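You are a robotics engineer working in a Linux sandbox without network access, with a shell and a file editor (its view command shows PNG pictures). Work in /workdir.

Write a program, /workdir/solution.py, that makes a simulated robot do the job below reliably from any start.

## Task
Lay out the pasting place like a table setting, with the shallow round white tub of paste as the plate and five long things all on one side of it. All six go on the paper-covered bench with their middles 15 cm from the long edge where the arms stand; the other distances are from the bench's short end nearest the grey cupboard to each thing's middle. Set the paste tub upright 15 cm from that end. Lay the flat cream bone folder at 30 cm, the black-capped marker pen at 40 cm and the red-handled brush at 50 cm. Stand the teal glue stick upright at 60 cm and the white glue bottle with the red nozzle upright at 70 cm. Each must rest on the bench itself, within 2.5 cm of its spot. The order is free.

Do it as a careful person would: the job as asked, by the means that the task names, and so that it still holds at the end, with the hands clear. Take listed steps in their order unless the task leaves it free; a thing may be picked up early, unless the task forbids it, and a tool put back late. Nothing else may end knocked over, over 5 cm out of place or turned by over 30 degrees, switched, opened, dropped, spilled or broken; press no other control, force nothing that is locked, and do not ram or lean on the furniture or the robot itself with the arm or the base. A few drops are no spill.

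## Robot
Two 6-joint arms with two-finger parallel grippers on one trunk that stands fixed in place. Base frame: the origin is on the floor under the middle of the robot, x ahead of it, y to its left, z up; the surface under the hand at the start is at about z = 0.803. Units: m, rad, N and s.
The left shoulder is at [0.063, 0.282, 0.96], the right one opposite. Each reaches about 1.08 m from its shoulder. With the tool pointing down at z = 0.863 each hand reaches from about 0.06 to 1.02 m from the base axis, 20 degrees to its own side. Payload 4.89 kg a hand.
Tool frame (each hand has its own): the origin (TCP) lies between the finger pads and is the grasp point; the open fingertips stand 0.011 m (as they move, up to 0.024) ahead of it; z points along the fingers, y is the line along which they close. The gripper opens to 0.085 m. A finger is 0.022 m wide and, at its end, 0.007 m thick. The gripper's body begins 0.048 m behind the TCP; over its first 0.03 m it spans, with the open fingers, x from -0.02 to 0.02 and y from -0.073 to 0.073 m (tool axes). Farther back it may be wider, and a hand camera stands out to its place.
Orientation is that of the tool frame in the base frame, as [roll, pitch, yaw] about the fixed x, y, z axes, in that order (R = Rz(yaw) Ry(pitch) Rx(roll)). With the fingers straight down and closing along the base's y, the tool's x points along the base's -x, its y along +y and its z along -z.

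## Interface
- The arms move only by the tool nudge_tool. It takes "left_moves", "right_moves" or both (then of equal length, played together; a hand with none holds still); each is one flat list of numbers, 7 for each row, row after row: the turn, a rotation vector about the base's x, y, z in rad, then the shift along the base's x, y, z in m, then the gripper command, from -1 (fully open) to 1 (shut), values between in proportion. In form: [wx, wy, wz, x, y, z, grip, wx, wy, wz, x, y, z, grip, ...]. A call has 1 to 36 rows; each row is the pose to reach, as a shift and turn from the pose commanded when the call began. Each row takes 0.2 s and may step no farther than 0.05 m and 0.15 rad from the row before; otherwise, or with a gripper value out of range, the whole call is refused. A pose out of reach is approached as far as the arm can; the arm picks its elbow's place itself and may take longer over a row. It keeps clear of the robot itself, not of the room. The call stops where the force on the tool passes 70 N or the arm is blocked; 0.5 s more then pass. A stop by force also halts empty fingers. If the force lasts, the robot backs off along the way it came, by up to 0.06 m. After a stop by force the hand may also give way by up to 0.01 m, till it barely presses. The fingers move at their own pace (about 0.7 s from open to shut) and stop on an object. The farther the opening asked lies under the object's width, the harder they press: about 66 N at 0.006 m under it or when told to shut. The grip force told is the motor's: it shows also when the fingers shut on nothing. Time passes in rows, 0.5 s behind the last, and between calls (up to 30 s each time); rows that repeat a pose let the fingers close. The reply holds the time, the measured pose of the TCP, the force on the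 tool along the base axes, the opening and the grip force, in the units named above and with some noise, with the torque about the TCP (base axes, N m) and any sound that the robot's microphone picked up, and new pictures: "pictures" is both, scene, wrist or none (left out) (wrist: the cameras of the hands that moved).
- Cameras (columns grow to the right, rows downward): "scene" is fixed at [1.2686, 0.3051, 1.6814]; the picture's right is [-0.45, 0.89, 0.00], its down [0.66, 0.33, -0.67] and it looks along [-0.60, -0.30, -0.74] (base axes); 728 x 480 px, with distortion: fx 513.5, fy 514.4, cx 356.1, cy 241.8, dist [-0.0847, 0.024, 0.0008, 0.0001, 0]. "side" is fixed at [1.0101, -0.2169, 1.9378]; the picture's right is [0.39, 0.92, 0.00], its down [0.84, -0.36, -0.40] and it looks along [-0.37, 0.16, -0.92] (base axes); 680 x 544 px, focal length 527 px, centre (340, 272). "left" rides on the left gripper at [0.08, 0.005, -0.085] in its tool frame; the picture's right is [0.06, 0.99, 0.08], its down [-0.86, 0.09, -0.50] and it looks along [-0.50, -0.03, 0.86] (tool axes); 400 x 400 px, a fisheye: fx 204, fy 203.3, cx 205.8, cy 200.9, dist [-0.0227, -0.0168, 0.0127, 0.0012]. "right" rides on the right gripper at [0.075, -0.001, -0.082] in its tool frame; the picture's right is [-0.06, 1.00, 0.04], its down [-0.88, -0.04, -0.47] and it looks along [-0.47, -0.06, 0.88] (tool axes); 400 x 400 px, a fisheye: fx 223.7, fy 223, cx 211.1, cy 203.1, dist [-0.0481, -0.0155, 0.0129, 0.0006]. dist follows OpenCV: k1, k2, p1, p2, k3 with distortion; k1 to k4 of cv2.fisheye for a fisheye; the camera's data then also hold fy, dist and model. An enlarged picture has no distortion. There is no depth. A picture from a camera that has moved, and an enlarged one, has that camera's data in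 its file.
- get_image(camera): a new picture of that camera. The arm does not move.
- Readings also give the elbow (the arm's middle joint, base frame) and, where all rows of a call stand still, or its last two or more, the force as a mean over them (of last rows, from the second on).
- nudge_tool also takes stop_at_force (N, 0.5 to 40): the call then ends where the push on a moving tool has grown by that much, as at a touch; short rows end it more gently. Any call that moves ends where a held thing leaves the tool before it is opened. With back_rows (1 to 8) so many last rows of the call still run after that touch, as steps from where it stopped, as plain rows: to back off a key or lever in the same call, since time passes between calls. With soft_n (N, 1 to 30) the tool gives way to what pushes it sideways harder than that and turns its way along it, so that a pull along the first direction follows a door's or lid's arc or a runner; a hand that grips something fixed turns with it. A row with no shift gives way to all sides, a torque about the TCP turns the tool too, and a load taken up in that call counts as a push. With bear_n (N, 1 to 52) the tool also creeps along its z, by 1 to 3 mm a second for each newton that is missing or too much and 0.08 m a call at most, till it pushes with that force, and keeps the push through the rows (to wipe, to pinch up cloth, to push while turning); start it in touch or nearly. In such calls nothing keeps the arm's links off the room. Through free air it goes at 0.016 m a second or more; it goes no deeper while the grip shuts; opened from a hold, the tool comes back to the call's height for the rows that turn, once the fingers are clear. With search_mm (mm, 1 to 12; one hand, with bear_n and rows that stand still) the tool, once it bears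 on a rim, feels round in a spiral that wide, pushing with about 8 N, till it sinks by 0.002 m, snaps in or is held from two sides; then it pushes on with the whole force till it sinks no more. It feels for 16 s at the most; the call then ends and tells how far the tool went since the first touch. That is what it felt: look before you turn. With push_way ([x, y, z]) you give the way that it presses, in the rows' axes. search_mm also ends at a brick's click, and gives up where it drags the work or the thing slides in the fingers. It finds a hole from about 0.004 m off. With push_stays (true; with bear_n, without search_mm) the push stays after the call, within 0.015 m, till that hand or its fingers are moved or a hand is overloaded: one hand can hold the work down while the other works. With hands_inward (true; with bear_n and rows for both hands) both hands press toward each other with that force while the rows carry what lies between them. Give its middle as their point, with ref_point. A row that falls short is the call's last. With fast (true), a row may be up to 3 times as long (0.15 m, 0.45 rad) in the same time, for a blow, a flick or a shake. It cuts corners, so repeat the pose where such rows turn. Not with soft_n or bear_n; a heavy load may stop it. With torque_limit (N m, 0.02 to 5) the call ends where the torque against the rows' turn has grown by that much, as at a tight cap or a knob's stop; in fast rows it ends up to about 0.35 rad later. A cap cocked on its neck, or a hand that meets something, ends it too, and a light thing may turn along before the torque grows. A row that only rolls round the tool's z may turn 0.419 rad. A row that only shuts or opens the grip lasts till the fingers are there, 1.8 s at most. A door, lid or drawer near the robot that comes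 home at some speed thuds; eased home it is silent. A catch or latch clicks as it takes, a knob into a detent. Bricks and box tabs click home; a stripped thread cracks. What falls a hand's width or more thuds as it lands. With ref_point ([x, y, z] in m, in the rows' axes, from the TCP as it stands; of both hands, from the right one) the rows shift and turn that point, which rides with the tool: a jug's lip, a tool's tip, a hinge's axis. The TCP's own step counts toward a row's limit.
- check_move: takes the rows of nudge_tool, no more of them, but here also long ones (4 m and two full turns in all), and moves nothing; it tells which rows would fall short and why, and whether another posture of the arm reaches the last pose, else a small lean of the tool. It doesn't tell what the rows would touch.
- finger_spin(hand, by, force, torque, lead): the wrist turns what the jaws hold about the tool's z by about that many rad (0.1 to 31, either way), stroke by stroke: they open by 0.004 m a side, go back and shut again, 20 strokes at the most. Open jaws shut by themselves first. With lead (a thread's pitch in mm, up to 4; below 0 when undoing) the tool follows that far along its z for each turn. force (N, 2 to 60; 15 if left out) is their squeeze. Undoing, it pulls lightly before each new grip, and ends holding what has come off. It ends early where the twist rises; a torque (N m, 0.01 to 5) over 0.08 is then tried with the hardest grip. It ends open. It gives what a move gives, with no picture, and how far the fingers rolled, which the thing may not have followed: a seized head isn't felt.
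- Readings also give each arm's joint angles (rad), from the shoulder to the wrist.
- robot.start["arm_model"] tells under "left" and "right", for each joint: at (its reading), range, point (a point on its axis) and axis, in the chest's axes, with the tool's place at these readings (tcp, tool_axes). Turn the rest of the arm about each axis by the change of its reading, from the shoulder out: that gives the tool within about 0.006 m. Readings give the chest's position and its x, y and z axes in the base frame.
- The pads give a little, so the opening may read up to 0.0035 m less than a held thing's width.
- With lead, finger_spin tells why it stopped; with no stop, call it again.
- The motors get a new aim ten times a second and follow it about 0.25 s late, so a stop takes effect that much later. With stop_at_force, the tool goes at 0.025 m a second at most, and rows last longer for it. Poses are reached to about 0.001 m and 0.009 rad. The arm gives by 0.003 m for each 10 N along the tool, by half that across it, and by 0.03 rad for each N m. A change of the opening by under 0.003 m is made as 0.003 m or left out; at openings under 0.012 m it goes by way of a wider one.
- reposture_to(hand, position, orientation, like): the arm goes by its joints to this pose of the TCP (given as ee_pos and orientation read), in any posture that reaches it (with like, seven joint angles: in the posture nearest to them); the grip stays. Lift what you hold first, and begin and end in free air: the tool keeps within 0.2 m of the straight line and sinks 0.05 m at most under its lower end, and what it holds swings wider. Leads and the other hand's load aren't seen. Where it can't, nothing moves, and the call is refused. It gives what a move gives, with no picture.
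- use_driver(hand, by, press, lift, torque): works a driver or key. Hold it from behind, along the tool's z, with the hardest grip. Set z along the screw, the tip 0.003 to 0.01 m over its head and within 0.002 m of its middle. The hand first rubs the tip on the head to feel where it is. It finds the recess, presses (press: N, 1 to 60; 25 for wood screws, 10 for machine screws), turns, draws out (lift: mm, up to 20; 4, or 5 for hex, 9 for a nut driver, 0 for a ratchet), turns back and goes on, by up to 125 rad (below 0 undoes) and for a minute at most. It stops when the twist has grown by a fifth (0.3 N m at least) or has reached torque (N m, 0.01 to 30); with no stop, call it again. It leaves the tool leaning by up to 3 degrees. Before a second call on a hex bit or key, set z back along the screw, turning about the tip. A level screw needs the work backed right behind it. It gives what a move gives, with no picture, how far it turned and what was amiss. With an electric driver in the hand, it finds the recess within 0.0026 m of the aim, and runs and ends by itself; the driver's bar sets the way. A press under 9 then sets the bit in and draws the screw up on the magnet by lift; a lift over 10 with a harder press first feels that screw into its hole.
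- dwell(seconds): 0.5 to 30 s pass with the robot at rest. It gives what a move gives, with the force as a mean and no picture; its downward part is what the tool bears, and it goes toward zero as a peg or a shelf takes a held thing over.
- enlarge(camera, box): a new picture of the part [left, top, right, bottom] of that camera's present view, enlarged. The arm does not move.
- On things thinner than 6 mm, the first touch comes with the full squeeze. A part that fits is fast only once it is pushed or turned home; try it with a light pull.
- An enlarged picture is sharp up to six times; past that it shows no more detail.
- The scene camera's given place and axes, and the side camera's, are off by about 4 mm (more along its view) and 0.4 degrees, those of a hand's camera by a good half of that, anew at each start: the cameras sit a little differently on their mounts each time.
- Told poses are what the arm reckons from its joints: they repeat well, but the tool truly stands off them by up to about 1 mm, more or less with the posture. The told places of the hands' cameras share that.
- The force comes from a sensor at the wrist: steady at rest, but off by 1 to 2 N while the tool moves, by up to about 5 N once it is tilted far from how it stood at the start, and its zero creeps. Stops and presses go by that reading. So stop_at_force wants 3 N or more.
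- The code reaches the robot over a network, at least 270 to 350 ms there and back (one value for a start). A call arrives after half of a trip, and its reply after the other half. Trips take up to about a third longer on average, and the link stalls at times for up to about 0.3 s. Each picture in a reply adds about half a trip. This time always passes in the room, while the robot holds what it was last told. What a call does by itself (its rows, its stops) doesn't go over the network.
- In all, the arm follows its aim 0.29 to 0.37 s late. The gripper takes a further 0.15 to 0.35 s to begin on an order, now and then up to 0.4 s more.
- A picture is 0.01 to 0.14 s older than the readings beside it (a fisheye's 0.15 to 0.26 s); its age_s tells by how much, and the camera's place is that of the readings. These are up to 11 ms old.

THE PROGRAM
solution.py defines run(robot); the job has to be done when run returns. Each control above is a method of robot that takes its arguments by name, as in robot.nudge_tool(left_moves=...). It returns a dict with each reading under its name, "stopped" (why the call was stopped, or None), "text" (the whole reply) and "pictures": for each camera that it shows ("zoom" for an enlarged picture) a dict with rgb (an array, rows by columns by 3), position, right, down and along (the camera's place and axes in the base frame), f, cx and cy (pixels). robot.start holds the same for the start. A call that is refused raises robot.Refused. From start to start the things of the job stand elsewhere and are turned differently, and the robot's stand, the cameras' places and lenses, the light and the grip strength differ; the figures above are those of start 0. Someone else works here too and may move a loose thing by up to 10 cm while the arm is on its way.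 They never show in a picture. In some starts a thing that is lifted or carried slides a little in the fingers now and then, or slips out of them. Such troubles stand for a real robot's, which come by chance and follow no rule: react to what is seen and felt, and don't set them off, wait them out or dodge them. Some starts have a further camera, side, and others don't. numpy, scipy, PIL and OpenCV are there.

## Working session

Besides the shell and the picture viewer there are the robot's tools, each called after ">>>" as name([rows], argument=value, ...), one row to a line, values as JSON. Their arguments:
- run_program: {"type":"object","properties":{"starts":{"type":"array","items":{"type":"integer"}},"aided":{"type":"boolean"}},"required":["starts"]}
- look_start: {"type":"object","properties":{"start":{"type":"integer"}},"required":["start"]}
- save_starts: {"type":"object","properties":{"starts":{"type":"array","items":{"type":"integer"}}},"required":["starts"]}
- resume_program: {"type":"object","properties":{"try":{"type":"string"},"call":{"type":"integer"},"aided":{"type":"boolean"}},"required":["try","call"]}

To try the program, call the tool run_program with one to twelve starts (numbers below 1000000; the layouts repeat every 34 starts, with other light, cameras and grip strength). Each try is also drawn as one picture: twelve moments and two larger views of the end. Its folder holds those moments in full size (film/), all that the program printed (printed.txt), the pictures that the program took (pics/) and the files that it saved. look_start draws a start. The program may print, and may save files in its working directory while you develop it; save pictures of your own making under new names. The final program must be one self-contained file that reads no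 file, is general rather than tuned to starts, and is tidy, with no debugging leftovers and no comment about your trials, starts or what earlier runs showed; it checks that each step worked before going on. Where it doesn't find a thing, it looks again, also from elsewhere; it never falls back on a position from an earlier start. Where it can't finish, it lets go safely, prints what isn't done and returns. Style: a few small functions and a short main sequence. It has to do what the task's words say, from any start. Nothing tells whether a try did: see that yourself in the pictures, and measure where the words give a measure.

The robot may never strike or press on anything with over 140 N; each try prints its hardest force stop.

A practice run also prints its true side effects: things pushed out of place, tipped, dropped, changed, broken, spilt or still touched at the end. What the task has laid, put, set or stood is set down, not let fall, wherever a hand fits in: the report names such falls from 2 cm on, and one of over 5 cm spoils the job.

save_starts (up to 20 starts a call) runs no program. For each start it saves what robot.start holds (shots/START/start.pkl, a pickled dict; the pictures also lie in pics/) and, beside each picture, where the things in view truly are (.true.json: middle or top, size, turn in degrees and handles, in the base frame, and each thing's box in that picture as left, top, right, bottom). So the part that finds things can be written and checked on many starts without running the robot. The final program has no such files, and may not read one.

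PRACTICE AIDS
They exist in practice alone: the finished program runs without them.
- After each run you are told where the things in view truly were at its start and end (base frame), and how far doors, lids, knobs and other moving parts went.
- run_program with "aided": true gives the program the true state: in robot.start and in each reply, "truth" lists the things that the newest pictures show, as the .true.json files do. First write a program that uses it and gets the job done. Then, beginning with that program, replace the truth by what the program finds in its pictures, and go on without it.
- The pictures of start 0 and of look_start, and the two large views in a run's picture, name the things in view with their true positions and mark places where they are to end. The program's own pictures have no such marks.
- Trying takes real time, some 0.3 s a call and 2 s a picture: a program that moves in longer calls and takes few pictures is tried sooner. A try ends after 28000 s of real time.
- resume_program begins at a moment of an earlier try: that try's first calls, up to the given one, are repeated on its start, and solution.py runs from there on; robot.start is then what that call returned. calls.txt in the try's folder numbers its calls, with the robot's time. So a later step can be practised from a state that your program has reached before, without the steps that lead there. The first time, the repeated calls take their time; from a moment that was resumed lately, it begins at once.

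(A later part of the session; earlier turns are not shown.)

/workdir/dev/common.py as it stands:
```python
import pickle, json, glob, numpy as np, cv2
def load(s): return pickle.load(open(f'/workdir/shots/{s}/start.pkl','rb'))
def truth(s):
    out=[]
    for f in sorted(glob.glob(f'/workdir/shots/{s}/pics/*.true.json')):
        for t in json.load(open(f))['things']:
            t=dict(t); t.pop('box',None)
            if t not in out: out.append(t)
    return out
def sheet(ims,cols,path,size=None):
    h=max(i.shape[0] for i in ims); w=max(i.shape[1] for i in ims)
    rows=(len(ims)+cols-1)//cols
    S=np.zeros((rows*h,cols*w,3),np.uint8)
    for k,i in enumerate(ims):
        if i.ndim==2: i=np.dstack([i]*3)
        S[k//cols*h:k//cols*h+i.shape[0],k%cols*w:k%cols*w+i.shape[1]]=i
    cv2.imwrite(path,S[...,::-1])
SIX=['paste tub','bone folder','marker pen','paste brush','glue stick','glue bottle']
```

View /workdir/out/a.png

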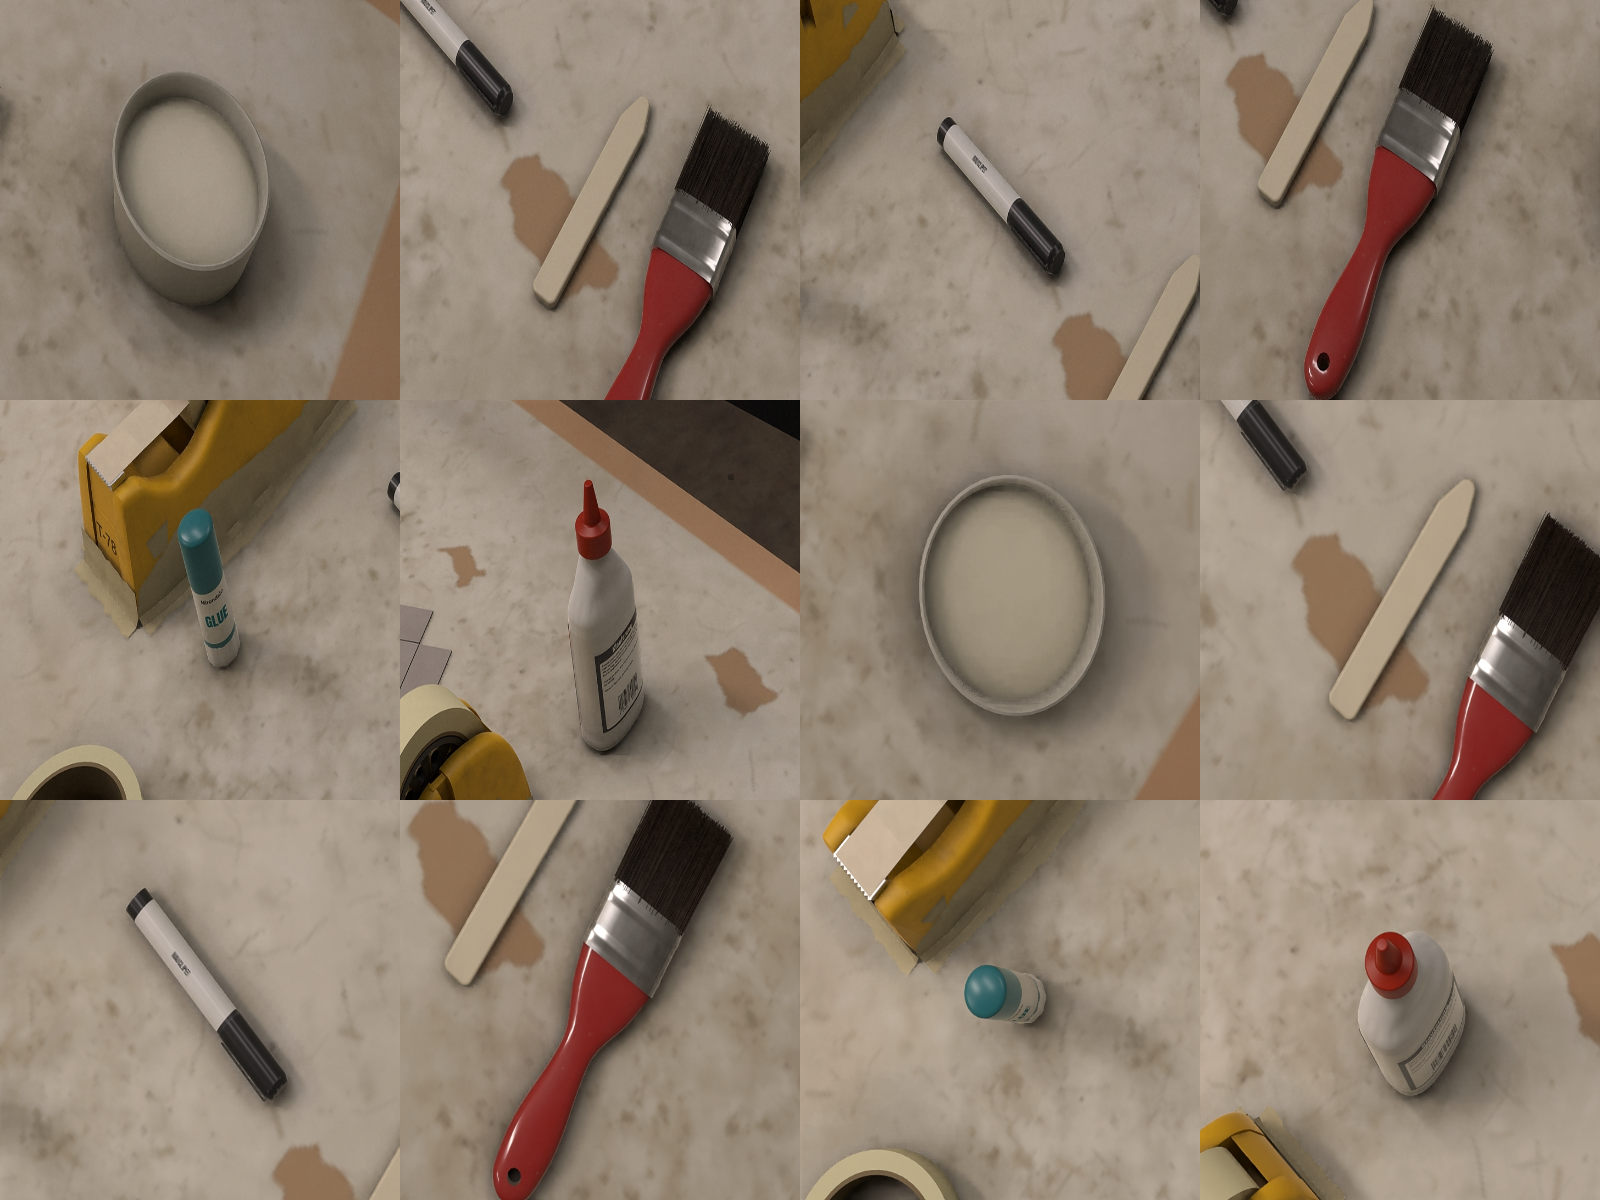

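View /workdir/out/b.png

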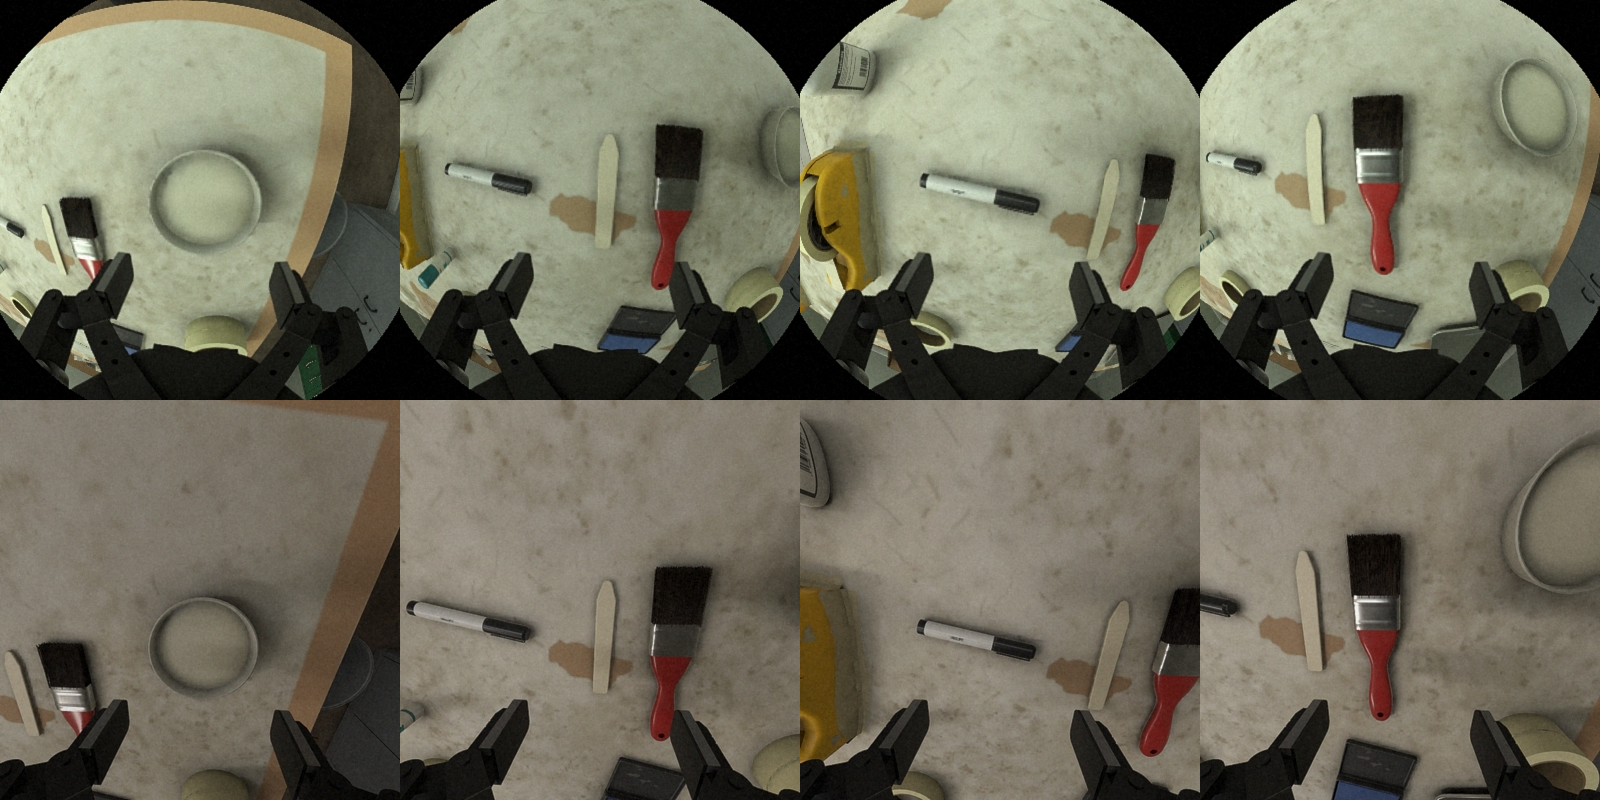

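```bash
cd /workdir && tail -n +5 runs/003_start3/printed.txt | cut -c1-330 | head -52 | grep -v "^0\.[0-9]* {'position': array(\[1" ; grep "array(\[1" runs/003_start3/printed.txt | sed -n '1p;$p'| cut -c1-330
```

```text
move left [0.45, 0.55, 1.15] [0.4498, 0.5502, 1.1499] None 4.0 1.9
t: 4.0
left_ee_pos: [0.4498, 0.5502, 1.1499]
left_orientation: [-3.138, 0.001, 3.141]
left_wrist_force: [0.6, -0.9, 0.6]
left_wrist_torque: [0.14, 0.06, -0.01]
left_grip_width: 0.0853
left_grip_force: 0.0
left_joint angles: [-0.656, -0.246, 0.0, 1.766, 1.52, 1.567, -0.656]
left_elbow: [-0.0181, 0.351, 1.3721]
right_ee_pos: [0.5957, -0.2636, 1.0609]
right_orientation: [3.141, 0.0, 3.142]
right_wrist_force: [-0.1, 0.2, -0.3]
right_wrist_torque: [-0.01, -0.02, 0.01]
right_grip_width: 0.0853
right_grip_force: 0.1
right_joint angles: [0.042, 0.136, 0.0, 1.635, 1.772, 1.571, 0.04]
right_elbow: [0.1171, -0.4109, 1.3809]
left joints allow a turn about the tool's z of: [2.269, -3.665]
chest position: [0.0002, 0.0001, 0.9601]
chest axes: [[1.0, 0.0001, 0.0], [-0.0001, 1.0, -0.0001], [0.0, 0.0001, 1.0]]
move right [0.45, -0.6, 1.15] [0.4497, -0.6, 1.1503] None 7.0 1.9
1.0896565914154053 {'position': array([1.2421, 0.4118, 1.6294]), 'right': array([-0.5162,  0.8564,  0.    ]), 'down': array([ 0.5804,  0.3498, -0.7354]), 'along': array([-0.6298, -0.3796, -0.6776]), 'f': 2369.5, 'cx': -194.2, 'cy': -337.5, 'age_s': 0.052, 'rgb': (479, 728, 3)}
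0.768315315246582 {'position': array([0.7344, 0.0822, 2.0125]), 'right': array([-0.5815,  0.8135,  0.    ]), 'down': array([ 0.7959,  0.5689, -0.2071]), 'along': array([-0.1684, -0.1204, -0.9783]), 'f': 3185.4, 'cx': -302.9, 'cy': -638.0, 'age_s': 0.064, 'rgb': (544, 680, 3)}
0.7936582565307617 {'position': array([0.7344, 0.0822, 2.0125]), 'right': array([-0.5815,  0.8135,  0.    ]), 'down': array([ 0.7959,  0.5689, -0.2071]), 'along': array([-0.1684, -0.1204, -0.9783]), 'f': 3185.4, 'cx': 414.2, 'cy': -445.1, 'age_s': 0.07, 'rgb': (544, 680, 3)}
0.7991230487823486 {'position': array([0.7344, 0.0822, 2.0125]), 'right': array([-0.5815,  0.8135,  0.    ]), 'down': array([ 0.7959,  0.5689, -0.2071]), 'along': array([-0.1684, -0.1204, -0.9783]), 'f': 3185.4, 'cx': 720.8, 'cy': -158.3, 'age_s': 0.066, 'rgb': (544, 680, 3)}
0.8228278160095215 {'position': array([0.7344, 0.0822, 2.0125]), 'right': array([-0.5815,  0.8135,  0.    ]), 'down': array([ 0.7959,  0.5689, -0.2071]), 'along': array([-0.1684, -0.1204, -0.9783]), 'f': 3185.4, 'cx': 270.8, 'cy': -628.1, 'age_s': 0.073, 'rgb': (544, 680, 3)}
1.029958963394165 {'position': array([0.7344, 0.0822, 2.0125]), 'right': array([-0.5815,  0.8135,  0.    ]), 'down': array([ 0.7959,  0.5689, -0.2071]), 'along': array([-0.1684, -0.1204, -0.9783]), 'f': 3185.4, 'cx': 1220.3, 'cy': -281.9, 'age_s': 0.069, 'rgb': (544, 680, 3)}
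0.8101294040679932 {'position': array([0.7344, 0.0822, 2.0125]), 'right': array([-0.5815,  0.8135,  0.    ]), 'down': array([ 0.7959,  0.5689, -0.2071]), 'along': array([-0.1684, -0.1204, -0.9783]), 'f': 3185.4, 'cx': 834.5, 'cy': 479.7, 'age_s': 0.075, 'rgb': (544, 680, 3)}
4.95 times; it has an f, cx and cy of its own dict_keys(['stopped', 'text', '4.95 times; it has an f, cx and cy of its own', 'truth', 'pictures'])
{'position': array([1.2421, 0.4118, 1.6294]), 'right': array([-0.5162,  0.8564,  0.    ]), 'down': array([ 0.5804,  0.3498, -0.7354]), 'along': array([-0.6298, -0.3796, -0.6776]), 'f': 529.1, 'cx': 352.4, 'cy': 237.5, 'age_s': 0.053, 'rgb': (479, 728, 3)}
move left [0.667, 0.32, 1.1] [0.6664, 0.3206, 1.1007] None 18.0 2.7
move left [0.667, 0.32, 0.95] [0.6674, 0.3198, 0.9501] None 20.9 2.7
0.7535254955291748 {'position': array([0.586 , 0.32  , 1.0378]), 'right': array([-0.0308,  0.9979, -0.0577]), 'down': array([0.9305, 0.0496, 0.3631]), 'along': array([ 0.3652, -0.0424, -0.9299]), 'f': 205.9, 'cx': 195.0, 'cy': 248.0, 'age_s': 0.198, 'rgb': (400, 400, 3)}
move left [0.667, 0.32, 1.1] [0.6673, 0.3205, 1.1002] None 23.4 1.5
move left [0.763, 0.071, 1.1] [0.763, 0.0702, 1.1002] None 25.9 2.1
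move left [0.763, 0.071, 0.95] [0.763, 0.0708, 0.9498] None 27.8 1.8
0.7585487365722656 {'position': array([0.6814, 0.0711, 1.0374]), 'right': array([-0.0306,  0.9978, -0.0582]), 'down': array([0.9304, 0.0497, 0.3631]), 'along': array([ 0.3652, -0.043 , -0.9299]), 'f': 205.9, 'cx': 195.0, 'cy': 248.0, 'age_s': 0.202, 'rgb': (400, 400, 3)}
move left [0.763, 0.071, 1.1] [0.7629, 0.0714, 1.1006] None 30.4 1.5
move left [0.745, -0.083, 1.1] [0.7471, -0.0538, 1.0994] None 32.3 1.7
move left [0.745, -0.083, 0.95] [0.7476, -0.053, 0.9494] None 34.4 1.9
0.8042149543762207 {'position': array([ 0.6662, -0.0528,  1.0368]), 'right': array([-0.0303,  0.9978, -0.0582]), 'down': array([0.9306, 0.0494, 0.3628]), 'along': array([ 0.3649, -0.0431, -0.93  ]), 'f': 205.9, 'cx': 195.0, 'cy': 248.0, 'age_s': 0.185, 'rgb': (400, 400, 3)}
move left [0.745, -0.083, 1.1] [0.7475, -0.0532, 1.0996] None 37.0 1.6
move left [0.786, 0.15, 1.1] [0.788, 0.1797, 1.0998] None 39.2 2.1
move left [0.786, 0.15, 0.95] [0.7882, 0.18, 0.95] None 41.1 1.9
0.8958945274353027 {'position': array([0.7069, 0.1803, 1.0374]), 'right': array([-0.0305,  0.9978, -0.0581]), 'down': array([0.9303, 0.0495, 0.3632]), 'along': array([ 0.3653, -0.043 , -0.9299]), 'f': 205.9, 'cx': 195.0, 'cy': 248.0, 'age_s': 0.203, 'rgb': (400, 400, 3)}
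move left [0.786, 0.15, 1.1] [0.7882, 0.18, 1.0993] None 43.8 1.5
1.0896565914154053 {'position': array([1.2421, 0.4118, 1.6294]), 'right': array([-0.5162,  0.8564,  0.    ]), 'down': array([ 0.5804,  0.3498, -0.7354]), 'along': array([-0.6298, -0.3796, -0.6776]), 'f': 2369.5, 'cx': -194.2, 'cy': -337.5, 'age_s': 0.052, 'rgb': (479, 728, 3)}
{'position': array([1.2421, 0.4118, 1.6294]), 'right': array([-0.5162,  0.8564,  0.    ]), 'down': array([ 0.5804,  0.3498, -0.7354]), 'along': array([-0.6298, -0.3796, -0.6776]), 'f': 529.1, 'cx': 352.4, 'cy': 237.5, 'age_s': 0.053, 'rgb': (479, 728, 3)}
```

>>> save_starts(starts=[34,35,36,37,54,65,88,99,1020,500003])

```text
shots/34: start.pkl, pics/000_scene.true.json, pics/000_right.true.json, pics/000_left.true.json, pics/000_side.true.json
shots/35: start.pkl, pics/000_scene.true.json, pics/000_right.true.json, pics/000_left.true.json, pics/000_side.true.json
shots/36: start.pkl, pics/000_scene.true.json, pics/000_right.true.json, pics/000_left.true.json, pics/000_side.true.json
shots/37: start.pkl, pics/000_scene.true.json, pics/000_right.true.json, pics/000_left.true.json, pics/000_side.true.json
shots/54: start.pkl, pics/000_scene.true.json, pics/000_right.true.json, pics/000_left.true.json, pics/000_side.true.json
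shots/65: start.pkl, pics/000_scene.true.json, pics/000_right.true.json, pics/000_left.true.json, pics/000_side.true.json
shots/88: start.pkl, pics/000_scene.true.json, pics/000_right.true.json, pics/000_left.true.json, pics/000_side.true.json
shots/99: start.pkl, pics/000_scene.true.json, pics/000_right.true.json, pics/000_left.true.json, pics/000_side.true.json
shots/1020: start.pkl, pics/000_scene.true.json, pics/000_right.true.json, pics/000_left.true.json, pics/000_side.true.json
shots/500003: start.pkl, pics/000_scene.true.json, pics/000_right.true.json, pics/000_left.true.json, pics/000_side.true.json
```

```bash
cd /workdir/dev && cat >> common.py <<'E'
import os
STARTS=sorted(int(s) for s in os.listdir('/workdir/shots'))
def bench_of(T):
    """corner, inward (u), along (v: away from the cupboard end), z"""
    b=[t for t in T if t['name']=='bare bench strip'][0]
    a=np.radians(b['yaw']); e=np.array([np.cos(a),np.sin(a)]); u=np.array([e[1],-e[0]])
    return np.array(b['top'][:2])+0.62*e-0.125*u,u,-e,b['top'][2]
E
python3 -c "
from common import *
T=truth(0); c,u,v,z=bench_of(T); print(c+.15*u+.15*v,c+.15*u+.7*v)
for s in [0,34,1020,20,54,88,31,65,99,500003,500003%34]:
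    d=load(s); T=truth(s)
    print(s,list(d['pictures']),d['left_ee_pos'],d['pictures']['scene']['position'],[(t['name'][:9],t.get('centre',t.get('top')),t['yaw']) for t in T if t['name'] in ('bare bench strip','marker pen','glue stick')])
from scipy.spatial.transform import Rotation as R
rows=[]
for s in STARTS:
    d=load(s)
    for h in('left','right'):
        p=d['pictures'][h]; M=R.from_euler('xyz',d[h+'_orientation']).as_matrix()
        rows.append([*(M.T@(p['position']-d[h+'_ee_pos'])),*(M.T@p['along']),p['f'],p['cx'],p['cy'],*p['rgb'].shape[:2]])
rows=np.array(rows); np.set_printoptions(precision=3,suppress=True); print(rows.min(0),rows.max(0))
# plot of all layouts in bench frame
im=np.full((900,1300,3),255,np.uint8)
col={'paste tub':(128,128,128),'bone folder':(200,180,80),'marker pen':(0,0,0),'paste brush':(255,0,0),'glue stick':(0,160,160),'glue bottle':(255,0,255),'tape dispenser':(255,170,0),'masking tape roll':(0,200,0)}
names={}
for s in range(34):
    T=truth(s); c,u,v,z=bench_of(T)
    for t in T:
        if 'size' in t and 'centre' in t:
            names.setdefault(t['name'],set()).add(tuple(t['size']))
            a=np.radians(t['yaw']); ex=np.array([np.cos(a),np.sin(a)]); ey=np.array([-ex[1],ex[0]])
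            P=np.array([t['centre'][:2]+ex*t['size'][0]/2*i+ey*t['size'][1]/2*j for i,j in[(1,1),(1,-1),(-1,-1),(-1,1)]])-c
            Q=np.c_[1250-P@v*1000,P@u*1000+10]
            if t['name'] in('paste tub','masking tape roll'): cv2.circle(im,tuple(int(q) for q in Q.mean(0)),55,col[t['name']])
            elif 'strip' not in t['name']: cv2.polylines(im,[Q.astype(int)],True,col.get(t['name'],(150,150,255)))
cv2.rectangle(im,(0,10),(1250,910),(0,0,0))
for g in(150,300,400,500,600,700): cv2.circle(im,(1250-g,160),5,(0,0,255),-1)
sheet([im],1,'../out/a.png'); print({k:list(v)[:3] for k,v in names.items()})
"
```

```text
[0.60856364 0.35404748] [ 0.57977886 -0.19519876]
0 ['scene', 'right', 'left', 'side'] [0.6126, 0.2978, 1.0543] [1.2686 0.3051 1.6814] [('bare benc', [0.559, -0.114, 0.803], 87.0), ('marker pe', [0.727, 0.005, 0.812], 72.0), ('glue stic', [0.787, 0.093, 0.851], 167.0)]
34 ['scene', 'right', 'left', 'side'] [0.6544, 0.3157, 1.1086] [ 1.207  -0.8112  1.4753] [('bare benc', [0.559, -0.114, 0.803], 87.0), ('marker pe', [0.727, 0.005, 0.812], 72.0), ('glue stic', [0.787, 0.093, 0.851], 167.0)]
1020 ['scene', 'right', 'left', 'side'] [0.5665, 0.3721, 1.0418] [ 1.2784 -0.5178  1.6727] [('bare benc', [0.559, -0.114, 0.803], 87.0), ('marker pe', [0.727, 0.005, 0.812], 72.0), ('glue stic', [0.787, 0.093, 0.851], 167.0)]
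20 ['scene', 'right', 'left', 'side'] [0.5452, 0.2375, 1.0791] [1.3214 0.5999 1.5665] [('bare benc', [0.579, -0.075, 0.796], 93.0), ('marker pe', [0.863, -0.05, 0.805], 98.0), ('glue stic', [0.617, -0.19, 0.844], -74.0)]
54 ['scene', 'right', 'left', 'side'] [0.5176, 0.2146, 1.126] [ 1.1991 -0.8309  1.5672] [('bare benc', [0.579, -0.075, 0.796], 93.0), ('marker pe', [0.863, -0.05, 0.805], 98.0), ('glue stic', [0.617, -0.19, 0.844], -74.0)]
88 ['scene', 'right', 'left', 'side'] [0.5625, 0.3013, 1.1259] [0.9432 0.5785 1.8059] [('bare benc', [0.579, -0.075, 0.796], 93.0), ('marker pe', [0.863, -0.05, 0.805], 98.0), ('glue stic', [0.617, -0.19, 0.844], -74.0)]
31 ['scene', 'right', 'left', 'side'] [0.5139, 0.2239, 1.122] [0.9427 0.4676 1.8495] [('bare benc', [0.487, -0.086, 0.797], 89.0), ('marker pe', [0.985, 0.076, 0.806], 81.0), ('glue stic', [0.658, -0.101, 0.845], 90.0)]
65 ['scene', 'right', 'left', 'side'] [0.5931, 0.364, 1.0893] [1.4867 0.5635 1.9226] [('bare benc', [0.487, -0.086, 0.797], 89.0), ('marker pe', [0.985, 0.076, 0.806], 81.0), ('glue stic', [0.658, -0.101, 0.845], 90.0)]
99 ['scene', 'right', 'left', 'side'] [0.6582, 0.3474, 1.0913] [1.4069 0.2008 1.6746] [('bare benc', [0.487, -0.087, 0.797], 89.0), ('marker pe', [0.985, 0.076, 0.806], 81.0), ('glue stic', [0.658, -0.101, 0.845], 90.0)]
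500003 ['scene', 'right', 'left', 'side'] [0.6244, 0.2568, 1.1094] [1.3598 0.2014 1.6195] [('bare benc', [0.486, -0.1, 0.793], 86.0), ('marker pe', [0.761, -0.046, 0.802], 102.0), ('glue stic', [0.815, -0.112, 0.842], -112.0)]
33 ['scene', 'right', 'left', 'side'] [0.4733, 0.3014, 1.1209] [ 1.2627 -0.5242  1.665 ] [('bare benc', [0.486, -0.1, 0.793], 86.0), ('marker pe', [0.761, -0.046, 0.802], 102.0), ('glue stic', [0.815, -0.112, 0.842], -112.0)]
[  0.073  -0.008  -0.089  -0.506  -0.071   0.861 202.3   188.2   188.
 400.    400.   ] [  0.085   0.005  -0.08   -0.352   0.068   0.935 238.6   212.    212.
 400.    400.   ]
{'paste tub': [(0.112, 0.109, 0.04)], 'bone folder': [(0.14, 0.022, 0.006)], 'marker pen': [(0.135, 0.02, 0.018)], 'paste brush': [(0.22, 0.051, 0.017)], 'glue stick': [(0.025, 0.024, 0.097)], 'glue bottle': [(0.066, 0.042, 0.175)], 'tape dispenser': [(0.214, 0.086, 0.094)], 'tape strip end': [(0.029, 0.03, 0.001)], 'tape strip': [(0.029, 0.03, 0.001)], 'masking tape roll': [(0.108, 0.108, 0.03)], 'greyboard blank': [(0.098, 0.098, 0.002)]}
```

View /workdir/out/a.png

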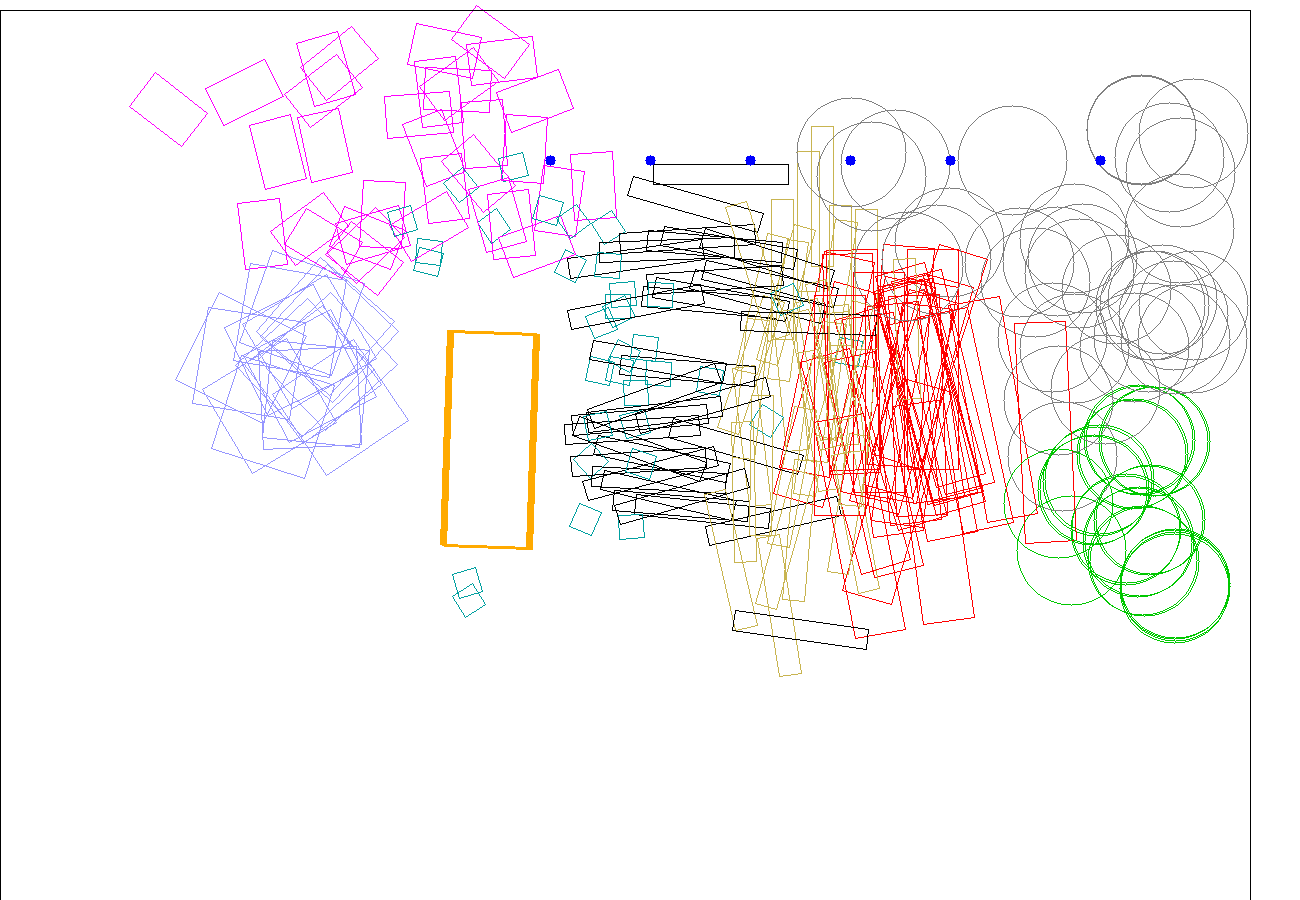

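```bash
cd /workdir && df -h . | tail -1 && cat > solution.py <<'E'
import numpy as np, pickle, time
from scipy.spatial.transform import Rotation as Rot
DOWN=np.diag([-1.,1,-1])
def run(robot):
    st=robot.start
    T={t['name']:t for t in st['truth']}
    z0=T['bare bench strip']['top'][2]
    pose={h:(np.array(st[h+'_ee_pos']),Rot.from_euler('xyz',st[h+'_orientation']).as_matrix()) for h in('left','right')}
    def move(h,p,R,w=.085,step=.04,**k):
        g=1-2*w/.085
        p0,R0=pose[h]; w=Rot.from_matrix(R@R0.T).as_rotvec(); d=np.array(p)-p0
        n=int(max(np.linalg.norm(w)/.14,np.linalg.norm(d)/step))+1
        rows=[float(v) for i in range(1,n+1) for v in [*(w*i/n),*(d*i/n),g]]
        r=robot.nudge_tool(**{h+'_moves':rows},**k); pose[h]=(np.array(p),R)
        if r['stopped']: pose[h]=(np.array(r[h+'_ee_pos']),R)
        print('move',h,np.round(p,4),r[h+'_ee_pos'],r['stopped'],r[h+'_wrist_force'],r[h+'_grip_width'],r[h+'_grip_force'],[k for k in r if k not in st and 'allow' not in k])
        return r
    shots={}
    def zoom(cam,p,rad,key):
        c=st['pictures'][cam] if cam in('scene','side') else robot.get_image(camera=cam)['pictures'][cam]
        d=np.array(p)-c['position']; z=d@c['along']; s=rad*c['f']/z
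        u=c['cx']+c['f']*(d@c['right'])/z; v=c['cy']+c['f']*(d@c['down'])/z
        r=robot.enlarge(camera=cam,box=[int(u-s),int(v-s),int(u+s),int(v+s)])
        shots[key]=r['pictures']['zoom'],dict(pose)
        print(key,[(t['centre'],t['tilt'],t['foot_top_z']) for t in r['truth'] if t['name']=='paste tub'])
    Rz=lambda a:Rot.from_euler('z',a,degrees=True).as_matrix()
    Rx=lambda a:Rot.from_euler('x',a,degrees=True).as_matrix()
    # right camera looks along +y, level
    move('right',[.55,-.2,1.15],Rz(90)@DOWN)
    move('right',[.55,-.15,1.15],Rx(65)@Rz(90)@DOWN)
    P=[.55,.4,1.06]
    move('left',P,DOWN); zoom('right',[.55,.4,1.12],.13,'g0'); zoom('right',[.5,.4,1.2],.3,'g0w')
    for w in(.085,.04,.0):
        move('left',P,Rz(90)@DOWN,w); move('left',P,Rz(90)@DOWN,w); zoom('right',[.55,.4,1.12],.13,f'g{w}')
    c=np.array(T['paste tub']['centre'])
    zoom('right',c,.09,'tub')
    g=np.array([c[0]-.054,c[1],z0+.04-.012+.024])
    move('left',g+[0,0,.05],Rz(90)@DOWN,.025)
    move('left',g,Rz(90)@DOWN,.025,stop_at_force=5)
    move('left',g,Rz(90)@DOWN,0.); zoom('right',c,.09,'tub1')
    move('left',g+[0,0,.03],Rz(90)@DOWN,0.); zoom('right',c+[0,0,.03],.09,'tub2')
    print(robot.dwell(seconds=5)['left_wrist_force']); zoom('scene',c+[0,0,.03],.09,'tub3')
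    r=move('left',g+[0,0,-.005],Rz(90)@DOWN,0.,step=.0015,stop_at_force=4); zoom('right',c,.09,'tub4')
    g=pose['left'][0]
    move('left',g,Rz(90)@DOWN,.025);move('left',g+[0,0,.05],Rz(90)@DOWN,.025); zoom('scene',c+[0,0,.03],.09,'tub5')
    for w in(.04,.0):
        move('left',[.5,.15,.95],DOWN,w); move('left',[.5,.15,z0+.04],DOWN,w); move('left',[.5,.15,z0+.01],DOWN,w,step=.0015,stop_at_force=4)
        for i in range(3): move('left',pose['left'][0]+[0,0,.001],DOWN,w)
    move('left',[.5,.15,.95],DOWN)
    pickle.dump(shots,open('shots.pkl','wb'))
E
```

```text
/dev/vda        252G  1.7G   80G   2% /
```

>>> run_program(starts=[3], aided=true)

```text
start 3: the program ran to its end; ended at 77 s after 50 calls; force stops 0; side effects: none; picture: runs/005_start3/film.png
truly, at the start (base frame, m): paste tub middle [0.667, 0.32, 0.825], turned -59.0 degrees; bare bench strip top [0.505, -0.12, 0.804], turned 85.0 degrees; bone folder middle [0.763, 0.071, 0.807], turned 179.0 degrees; marker pen middle [0.745, -0.083, 0.814], turned 80.0 degrees; paste brush middle [0.786, 0.15, 0.813], turned -177.0 degrees; glue stick middle [0.884, -0.198, 0.853], turned 152.0 degrees; glue bottle middle [0.584, -0.246, 0.892], turned 1.0 degrees; tape roll middle [0.764, -0.284, 0.877], turned to 0.0 degrees (shut 0.0, open 360.0); tape dispenser middle [0.796, -0.288, 0.852], turned -7.0 degrees; tape strip end middle [0.844, -0.294, 0.887], turned -7.0 degrees; blank wall middle [0.667, -0.416, 0.805], turned to 0.0 degrees (shut 0.0, open 90.0); tape strip middle [0.874, -0.298, 0.887], turned -7.0 degrees; greyboard blank middle [0.69, -0.477, 0.805], turned 111.0 degrees; blank wall middle [0.628, -0.501, 0.805], turned to 0.0 degrees (shut 0.0, open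 90.0); blank wall middle [0.752, -0.454, 0.805], turned to 0.0 degrees (shut 0.0, open 90.0); blank wall middle [0.714, -0.539, 0.805], turned to 0.0 degrees (shut 0.0, open 90.0)
truly, at the end (base frame, m): paste tub middle [0.662, 0.321, 0.825], turned -60.0 degrees; bare bench strip top [0.505, -0.12, 0.804], turned 85.0 degrees; bone folder middle [0.763, 0.071, 0.807], turned 179.0 degrees; marker pen middle [0.745, -0.083, 0.814], turned 80.0 degrees; paste brush middle [0.786, 0.15, 0.813], turned -177.0 degrees; glue stick middle [0.884, -0.198, 0.853], turned 152.0 degrees; glue bottle middle [0.584, -0.246, 0.892], turned 1.0 degrees; tape roll middle [0.764, -0.284, 0.877], turned to 0.0 degrees (shut 0.0, open 360.0); tape strip end middle [0.844, -0.294, 0.887], turned -7.0 degrees; tape dispenser middle [0.796, -0.288, 0.852], turned -7.0 degrees; tape strip middle [0.874, -0.298, 0.887], turned -7.0 degrees
truly, parts that move: tape roll turns from 0 (shut) to 360 (open) degrees: 0 at the start, 0 to 0 on the way, 0 at the end; blank wall turns from 0 (shut) to 90 (open) degrees: 0 at the start, 0 to 0 on the way, 0 at the end; blank wall turns from 0 (shut) to 90 (open) degrees: 0 at the start, 0 to 0 on the way, 0 at the end; blank wall turns from 0 (shut) to 90 (open) degrees: 0 at the start, 0 to 0 on the way, 0 at the end; blank wall turns from 0 (shut) to 90 (open) degrees: 0 at the start, 0 to 0 on the way, 0 at the end; blank wall turns from 0 (shut) to 90 (open) degrees: 0 at the start, 0 to 0 on the way, 0 at the end
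34, 0.32, 0.8571] None [1.2, -0.2, 1.3] 0.0059 37.3 ['left_mean force', 'right_mean force']
tub1 [([0.666, 0.32, 0.825], 0, [0.804, 0.846])]
move left [0.613 0.32  0.886] [0.6129, 0.3199, 0.8854] None [1.1, -0.2, -3.0] 0.0043 35.6 []
tub2 [([0.663, 0.32, 0.846], 9, [0.815, 0.878])]
[0.9, -0.4, -3.1]
tub3 [([0.663, 0.32, 0.846], 9, [0.814, 0.878])]
move left [0.613 0.32  0.851] [0.6129, 0.3202, 0.8709] stopped in row 13 (left hand): the force on the tool changed by as much as was asked; the commanded pose now lies on the row's line, as far along as the tool got [0.4, 0.4, -1.9] 0.0043 35.4 ['stopped in row 13 (left hand)']
tub4 [([0.663, 0.32, 0.832], 9, [0.801, 0.863])]
move left [0.6129 0.3202 0.8709] [0.613, 0.3202, 0.8712] None [0.7, 0.3, 0.5] 0.0248 0.1 ['left_mean force', 'right_mean force']
move left [0.6129 0.3202 0.9209] [0.6129, 0.3201, 0.9211] None [0.5, 0.5, -0.7] 0.0248 0.1 []
tub5 [([0.662, 0.321, 0.825], 0, [0.804, 0.845])]
move left [0.5  0.15 0.95] [0.4998, 0.1496, 0.95] None [1.1, -0.1, -0.7] 0.04 0.1 []
move left [0.5   0.15  0.844] [0.4996, 0.1498, 0.8447] None [0.3, -0.5, -0.2] 0.04 0.1 []
move left [0.5   0.15  0.814] [0.4996, 0.1496, 0.8273] stopped in row 14 (left hand): the force on the tool changed by as much as was asked; the commanded pose now lies on the row's line, as far along as the tool got [0.7, -0.6, 0.5] 0.04 0.0 ['stopped in row 14 (left hand)']
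move left [0.4996 0.1496 0.8283] [0.4996, 0.1494, 0.8284] None [0.2, -0.7, -0.5] 0.04 0.0 []
move left [0.4996 0.1496 0.8293] [0.4996, 0.1497, 0.8294] None [0.6, -0.4, -0.5] 0.04 0.1 []
move left [0.4996 0.1496 0.8303] [0.4996, 0.1494, 0.8306] None [0.9, -0.5, -0.7] 0.04 0.0 []
move left [0.5  0.15 0.95] [0.4999, 0.1502, 0.9497] None [1.1, -0.5, -1.1] 0.0 30.3 []
move left [0.5   0.15  0.844] [0.5001, 0.1502, 0.8442] None [0.8, -0.4, 0.6] 0.0 30.2 []
move left [0.5   0.15  0.814] [0.5008, 0.15, 0.8287] stopped in row 13 (left hand): the force on the tool changed by as much as was asked; the commanded pose now lies on the row's line, as far along as the tool got [1.0, 0.1, 0.7] 0.0 29.8 ['stopped in row 13 (left hand)']
move left [0.5008 0.15   0.8297] [0.5008, 0.1498, 0.8297] None [0.7, -0.1, -0.4] 0.0 30.5 []
move left [0.5008 0.15   0.8307] [0.5008, 0.1501, 0.8308] None [0.9, -0.4, -0.4] 0.0 30.0 []
move left [0.5008 0.15   0.8317] [0.5008, 0.1499, 0.8318] None [1.0, -0.6, -0.3] 0.0 31.0 []
move left [0.5  0.15 0.95] [0.4992, 0.1501, 0.9499] None [0.3, 0.0, -1.4] 0.0848 0.1 []
```

```bash
cd /workdir/dev; cat >> common.py <<'E'
def proj(p,X):
    d=np.asarray(X)-p['position']; z=d@p['along']
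    return np.stack([p['cx']+p['f']*(d@p['right'])/z,p['cy']+p['f']*(d@p['down'])/z],-1)
def plane(p,o,ex,ey,nx,ny,res,grid=0):
    i,j=np.meshgrid(np.arange(nx)-nx//2,np.arange(ny)-ny//2)
    X=np.array(o)+res*(i[...,None]*np.array(ex)+j[...,None]*np.array(ey))
    im=cv2.remap(p['rgb'],proj(p,X).astype('f'),None,cv2.INTER_LINEAR)
    if grid:
        im=(255*(im/255.)**.55).astype('u1')
        m=(i%grid==0)|(j%grid==0); im[m]=im[m]*.7+np.array([0,70,0]); im[(i==0)|(j==0)]=(255,0,0)
    return im
E
python3 -c "
from common import *
S=pickle.load(open('../runs/005_start3/shots.pkl','rb'))
ims=[plane(S[k][0],[.55,.4,1.11],[1,0,0],[0,0,-1],500,400,.0005,20) for k in('g0','g0.085','g0.04','g0.0')]+[S[k][0]['rgb'] for k in('g0w','tub','tub1','tub2')]+[S['tub3'][0]['rgb'][40:440,100:600]]
sheet(ims,3,'../out/a.png')
"
```

```text
(no output)
```

View /workdir/out/a.png

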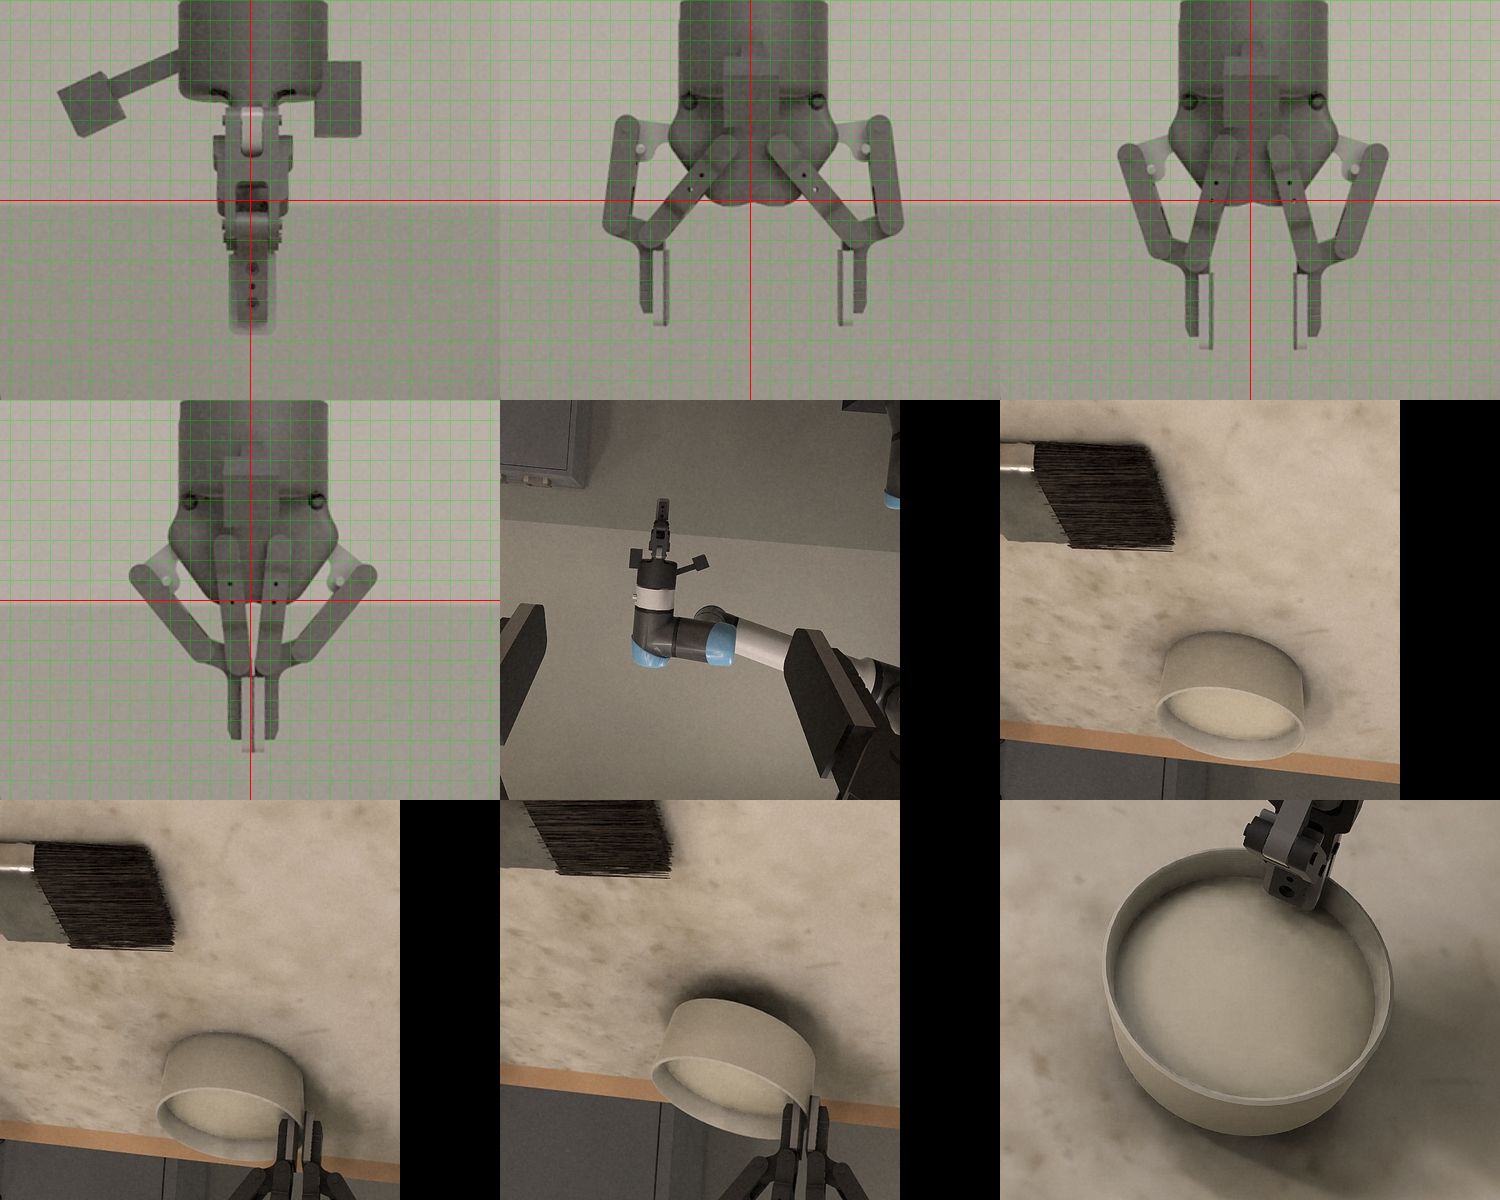

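```bash
cd /workdir/dev; python3 -c "
from common import *
S=pickle.load(open('../runs/005_start3/shots.pkl','rb'))
Q=pickle.load(open('../runs/003_start3/shots.pkl','rb'))
T={t['name']:t for t in truth(3)}
ims=[]
def rings(p,c,off):
    im=plane(p,c,p['right'],p['down'],750,500,.0002); im=(255*(im/255.)**.8).astype('u1')
    a=np.linspace(0,6.283,40)
    for r,z,col in[(.0555,.02,(255,0,0)),(.051,-.02,(0,0,255)),(.052,.004,(0,160,0))]:
        X=np.c_[r*np.cos(a),r*np.sin(a),a*0+z]+c+off; d=X-p['position']; X=p['position']+d*((c-p['position'])@p['along']/(d@p['along']))[:,None]-c
        for x in X: cv2.circle(im,(int(375+x@p['right']/.0002),int(250+x@p['down']/.0002)),1,col,-1)
    return im
c=np.array([.667,.32,.8245])
top=np.hstack([rings(S['tub'][0],c,0),rings(Q['scene','paste tub'],c,0)])
mid=[]
for n in SIX[1:4]:
    a=np.radians(T[n]['yaw']); e=np.array([np.cos(a),np.sin(a),0])
    mid.append(plane(Q['side',n],T[n]['centre'],e,[e[1],-e[0],0],700,200,.01/28,28))
o=[np.vstack(mid)]
for n in SIX[4:]:
    p=Q['scene',n]; d=T[n]['centre']-p['position']; e=np.array([d[1],-d[0],0]); e/=np.linalg.norm(e)
    o.append(plane(p,T[n]['centre'],e,[0,0,-1],400,600,.01/28,28))
sheet([np.vstack([top,np.hstack(o)])],1,'../out/a.png')
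"
```

```text
(no output)
```

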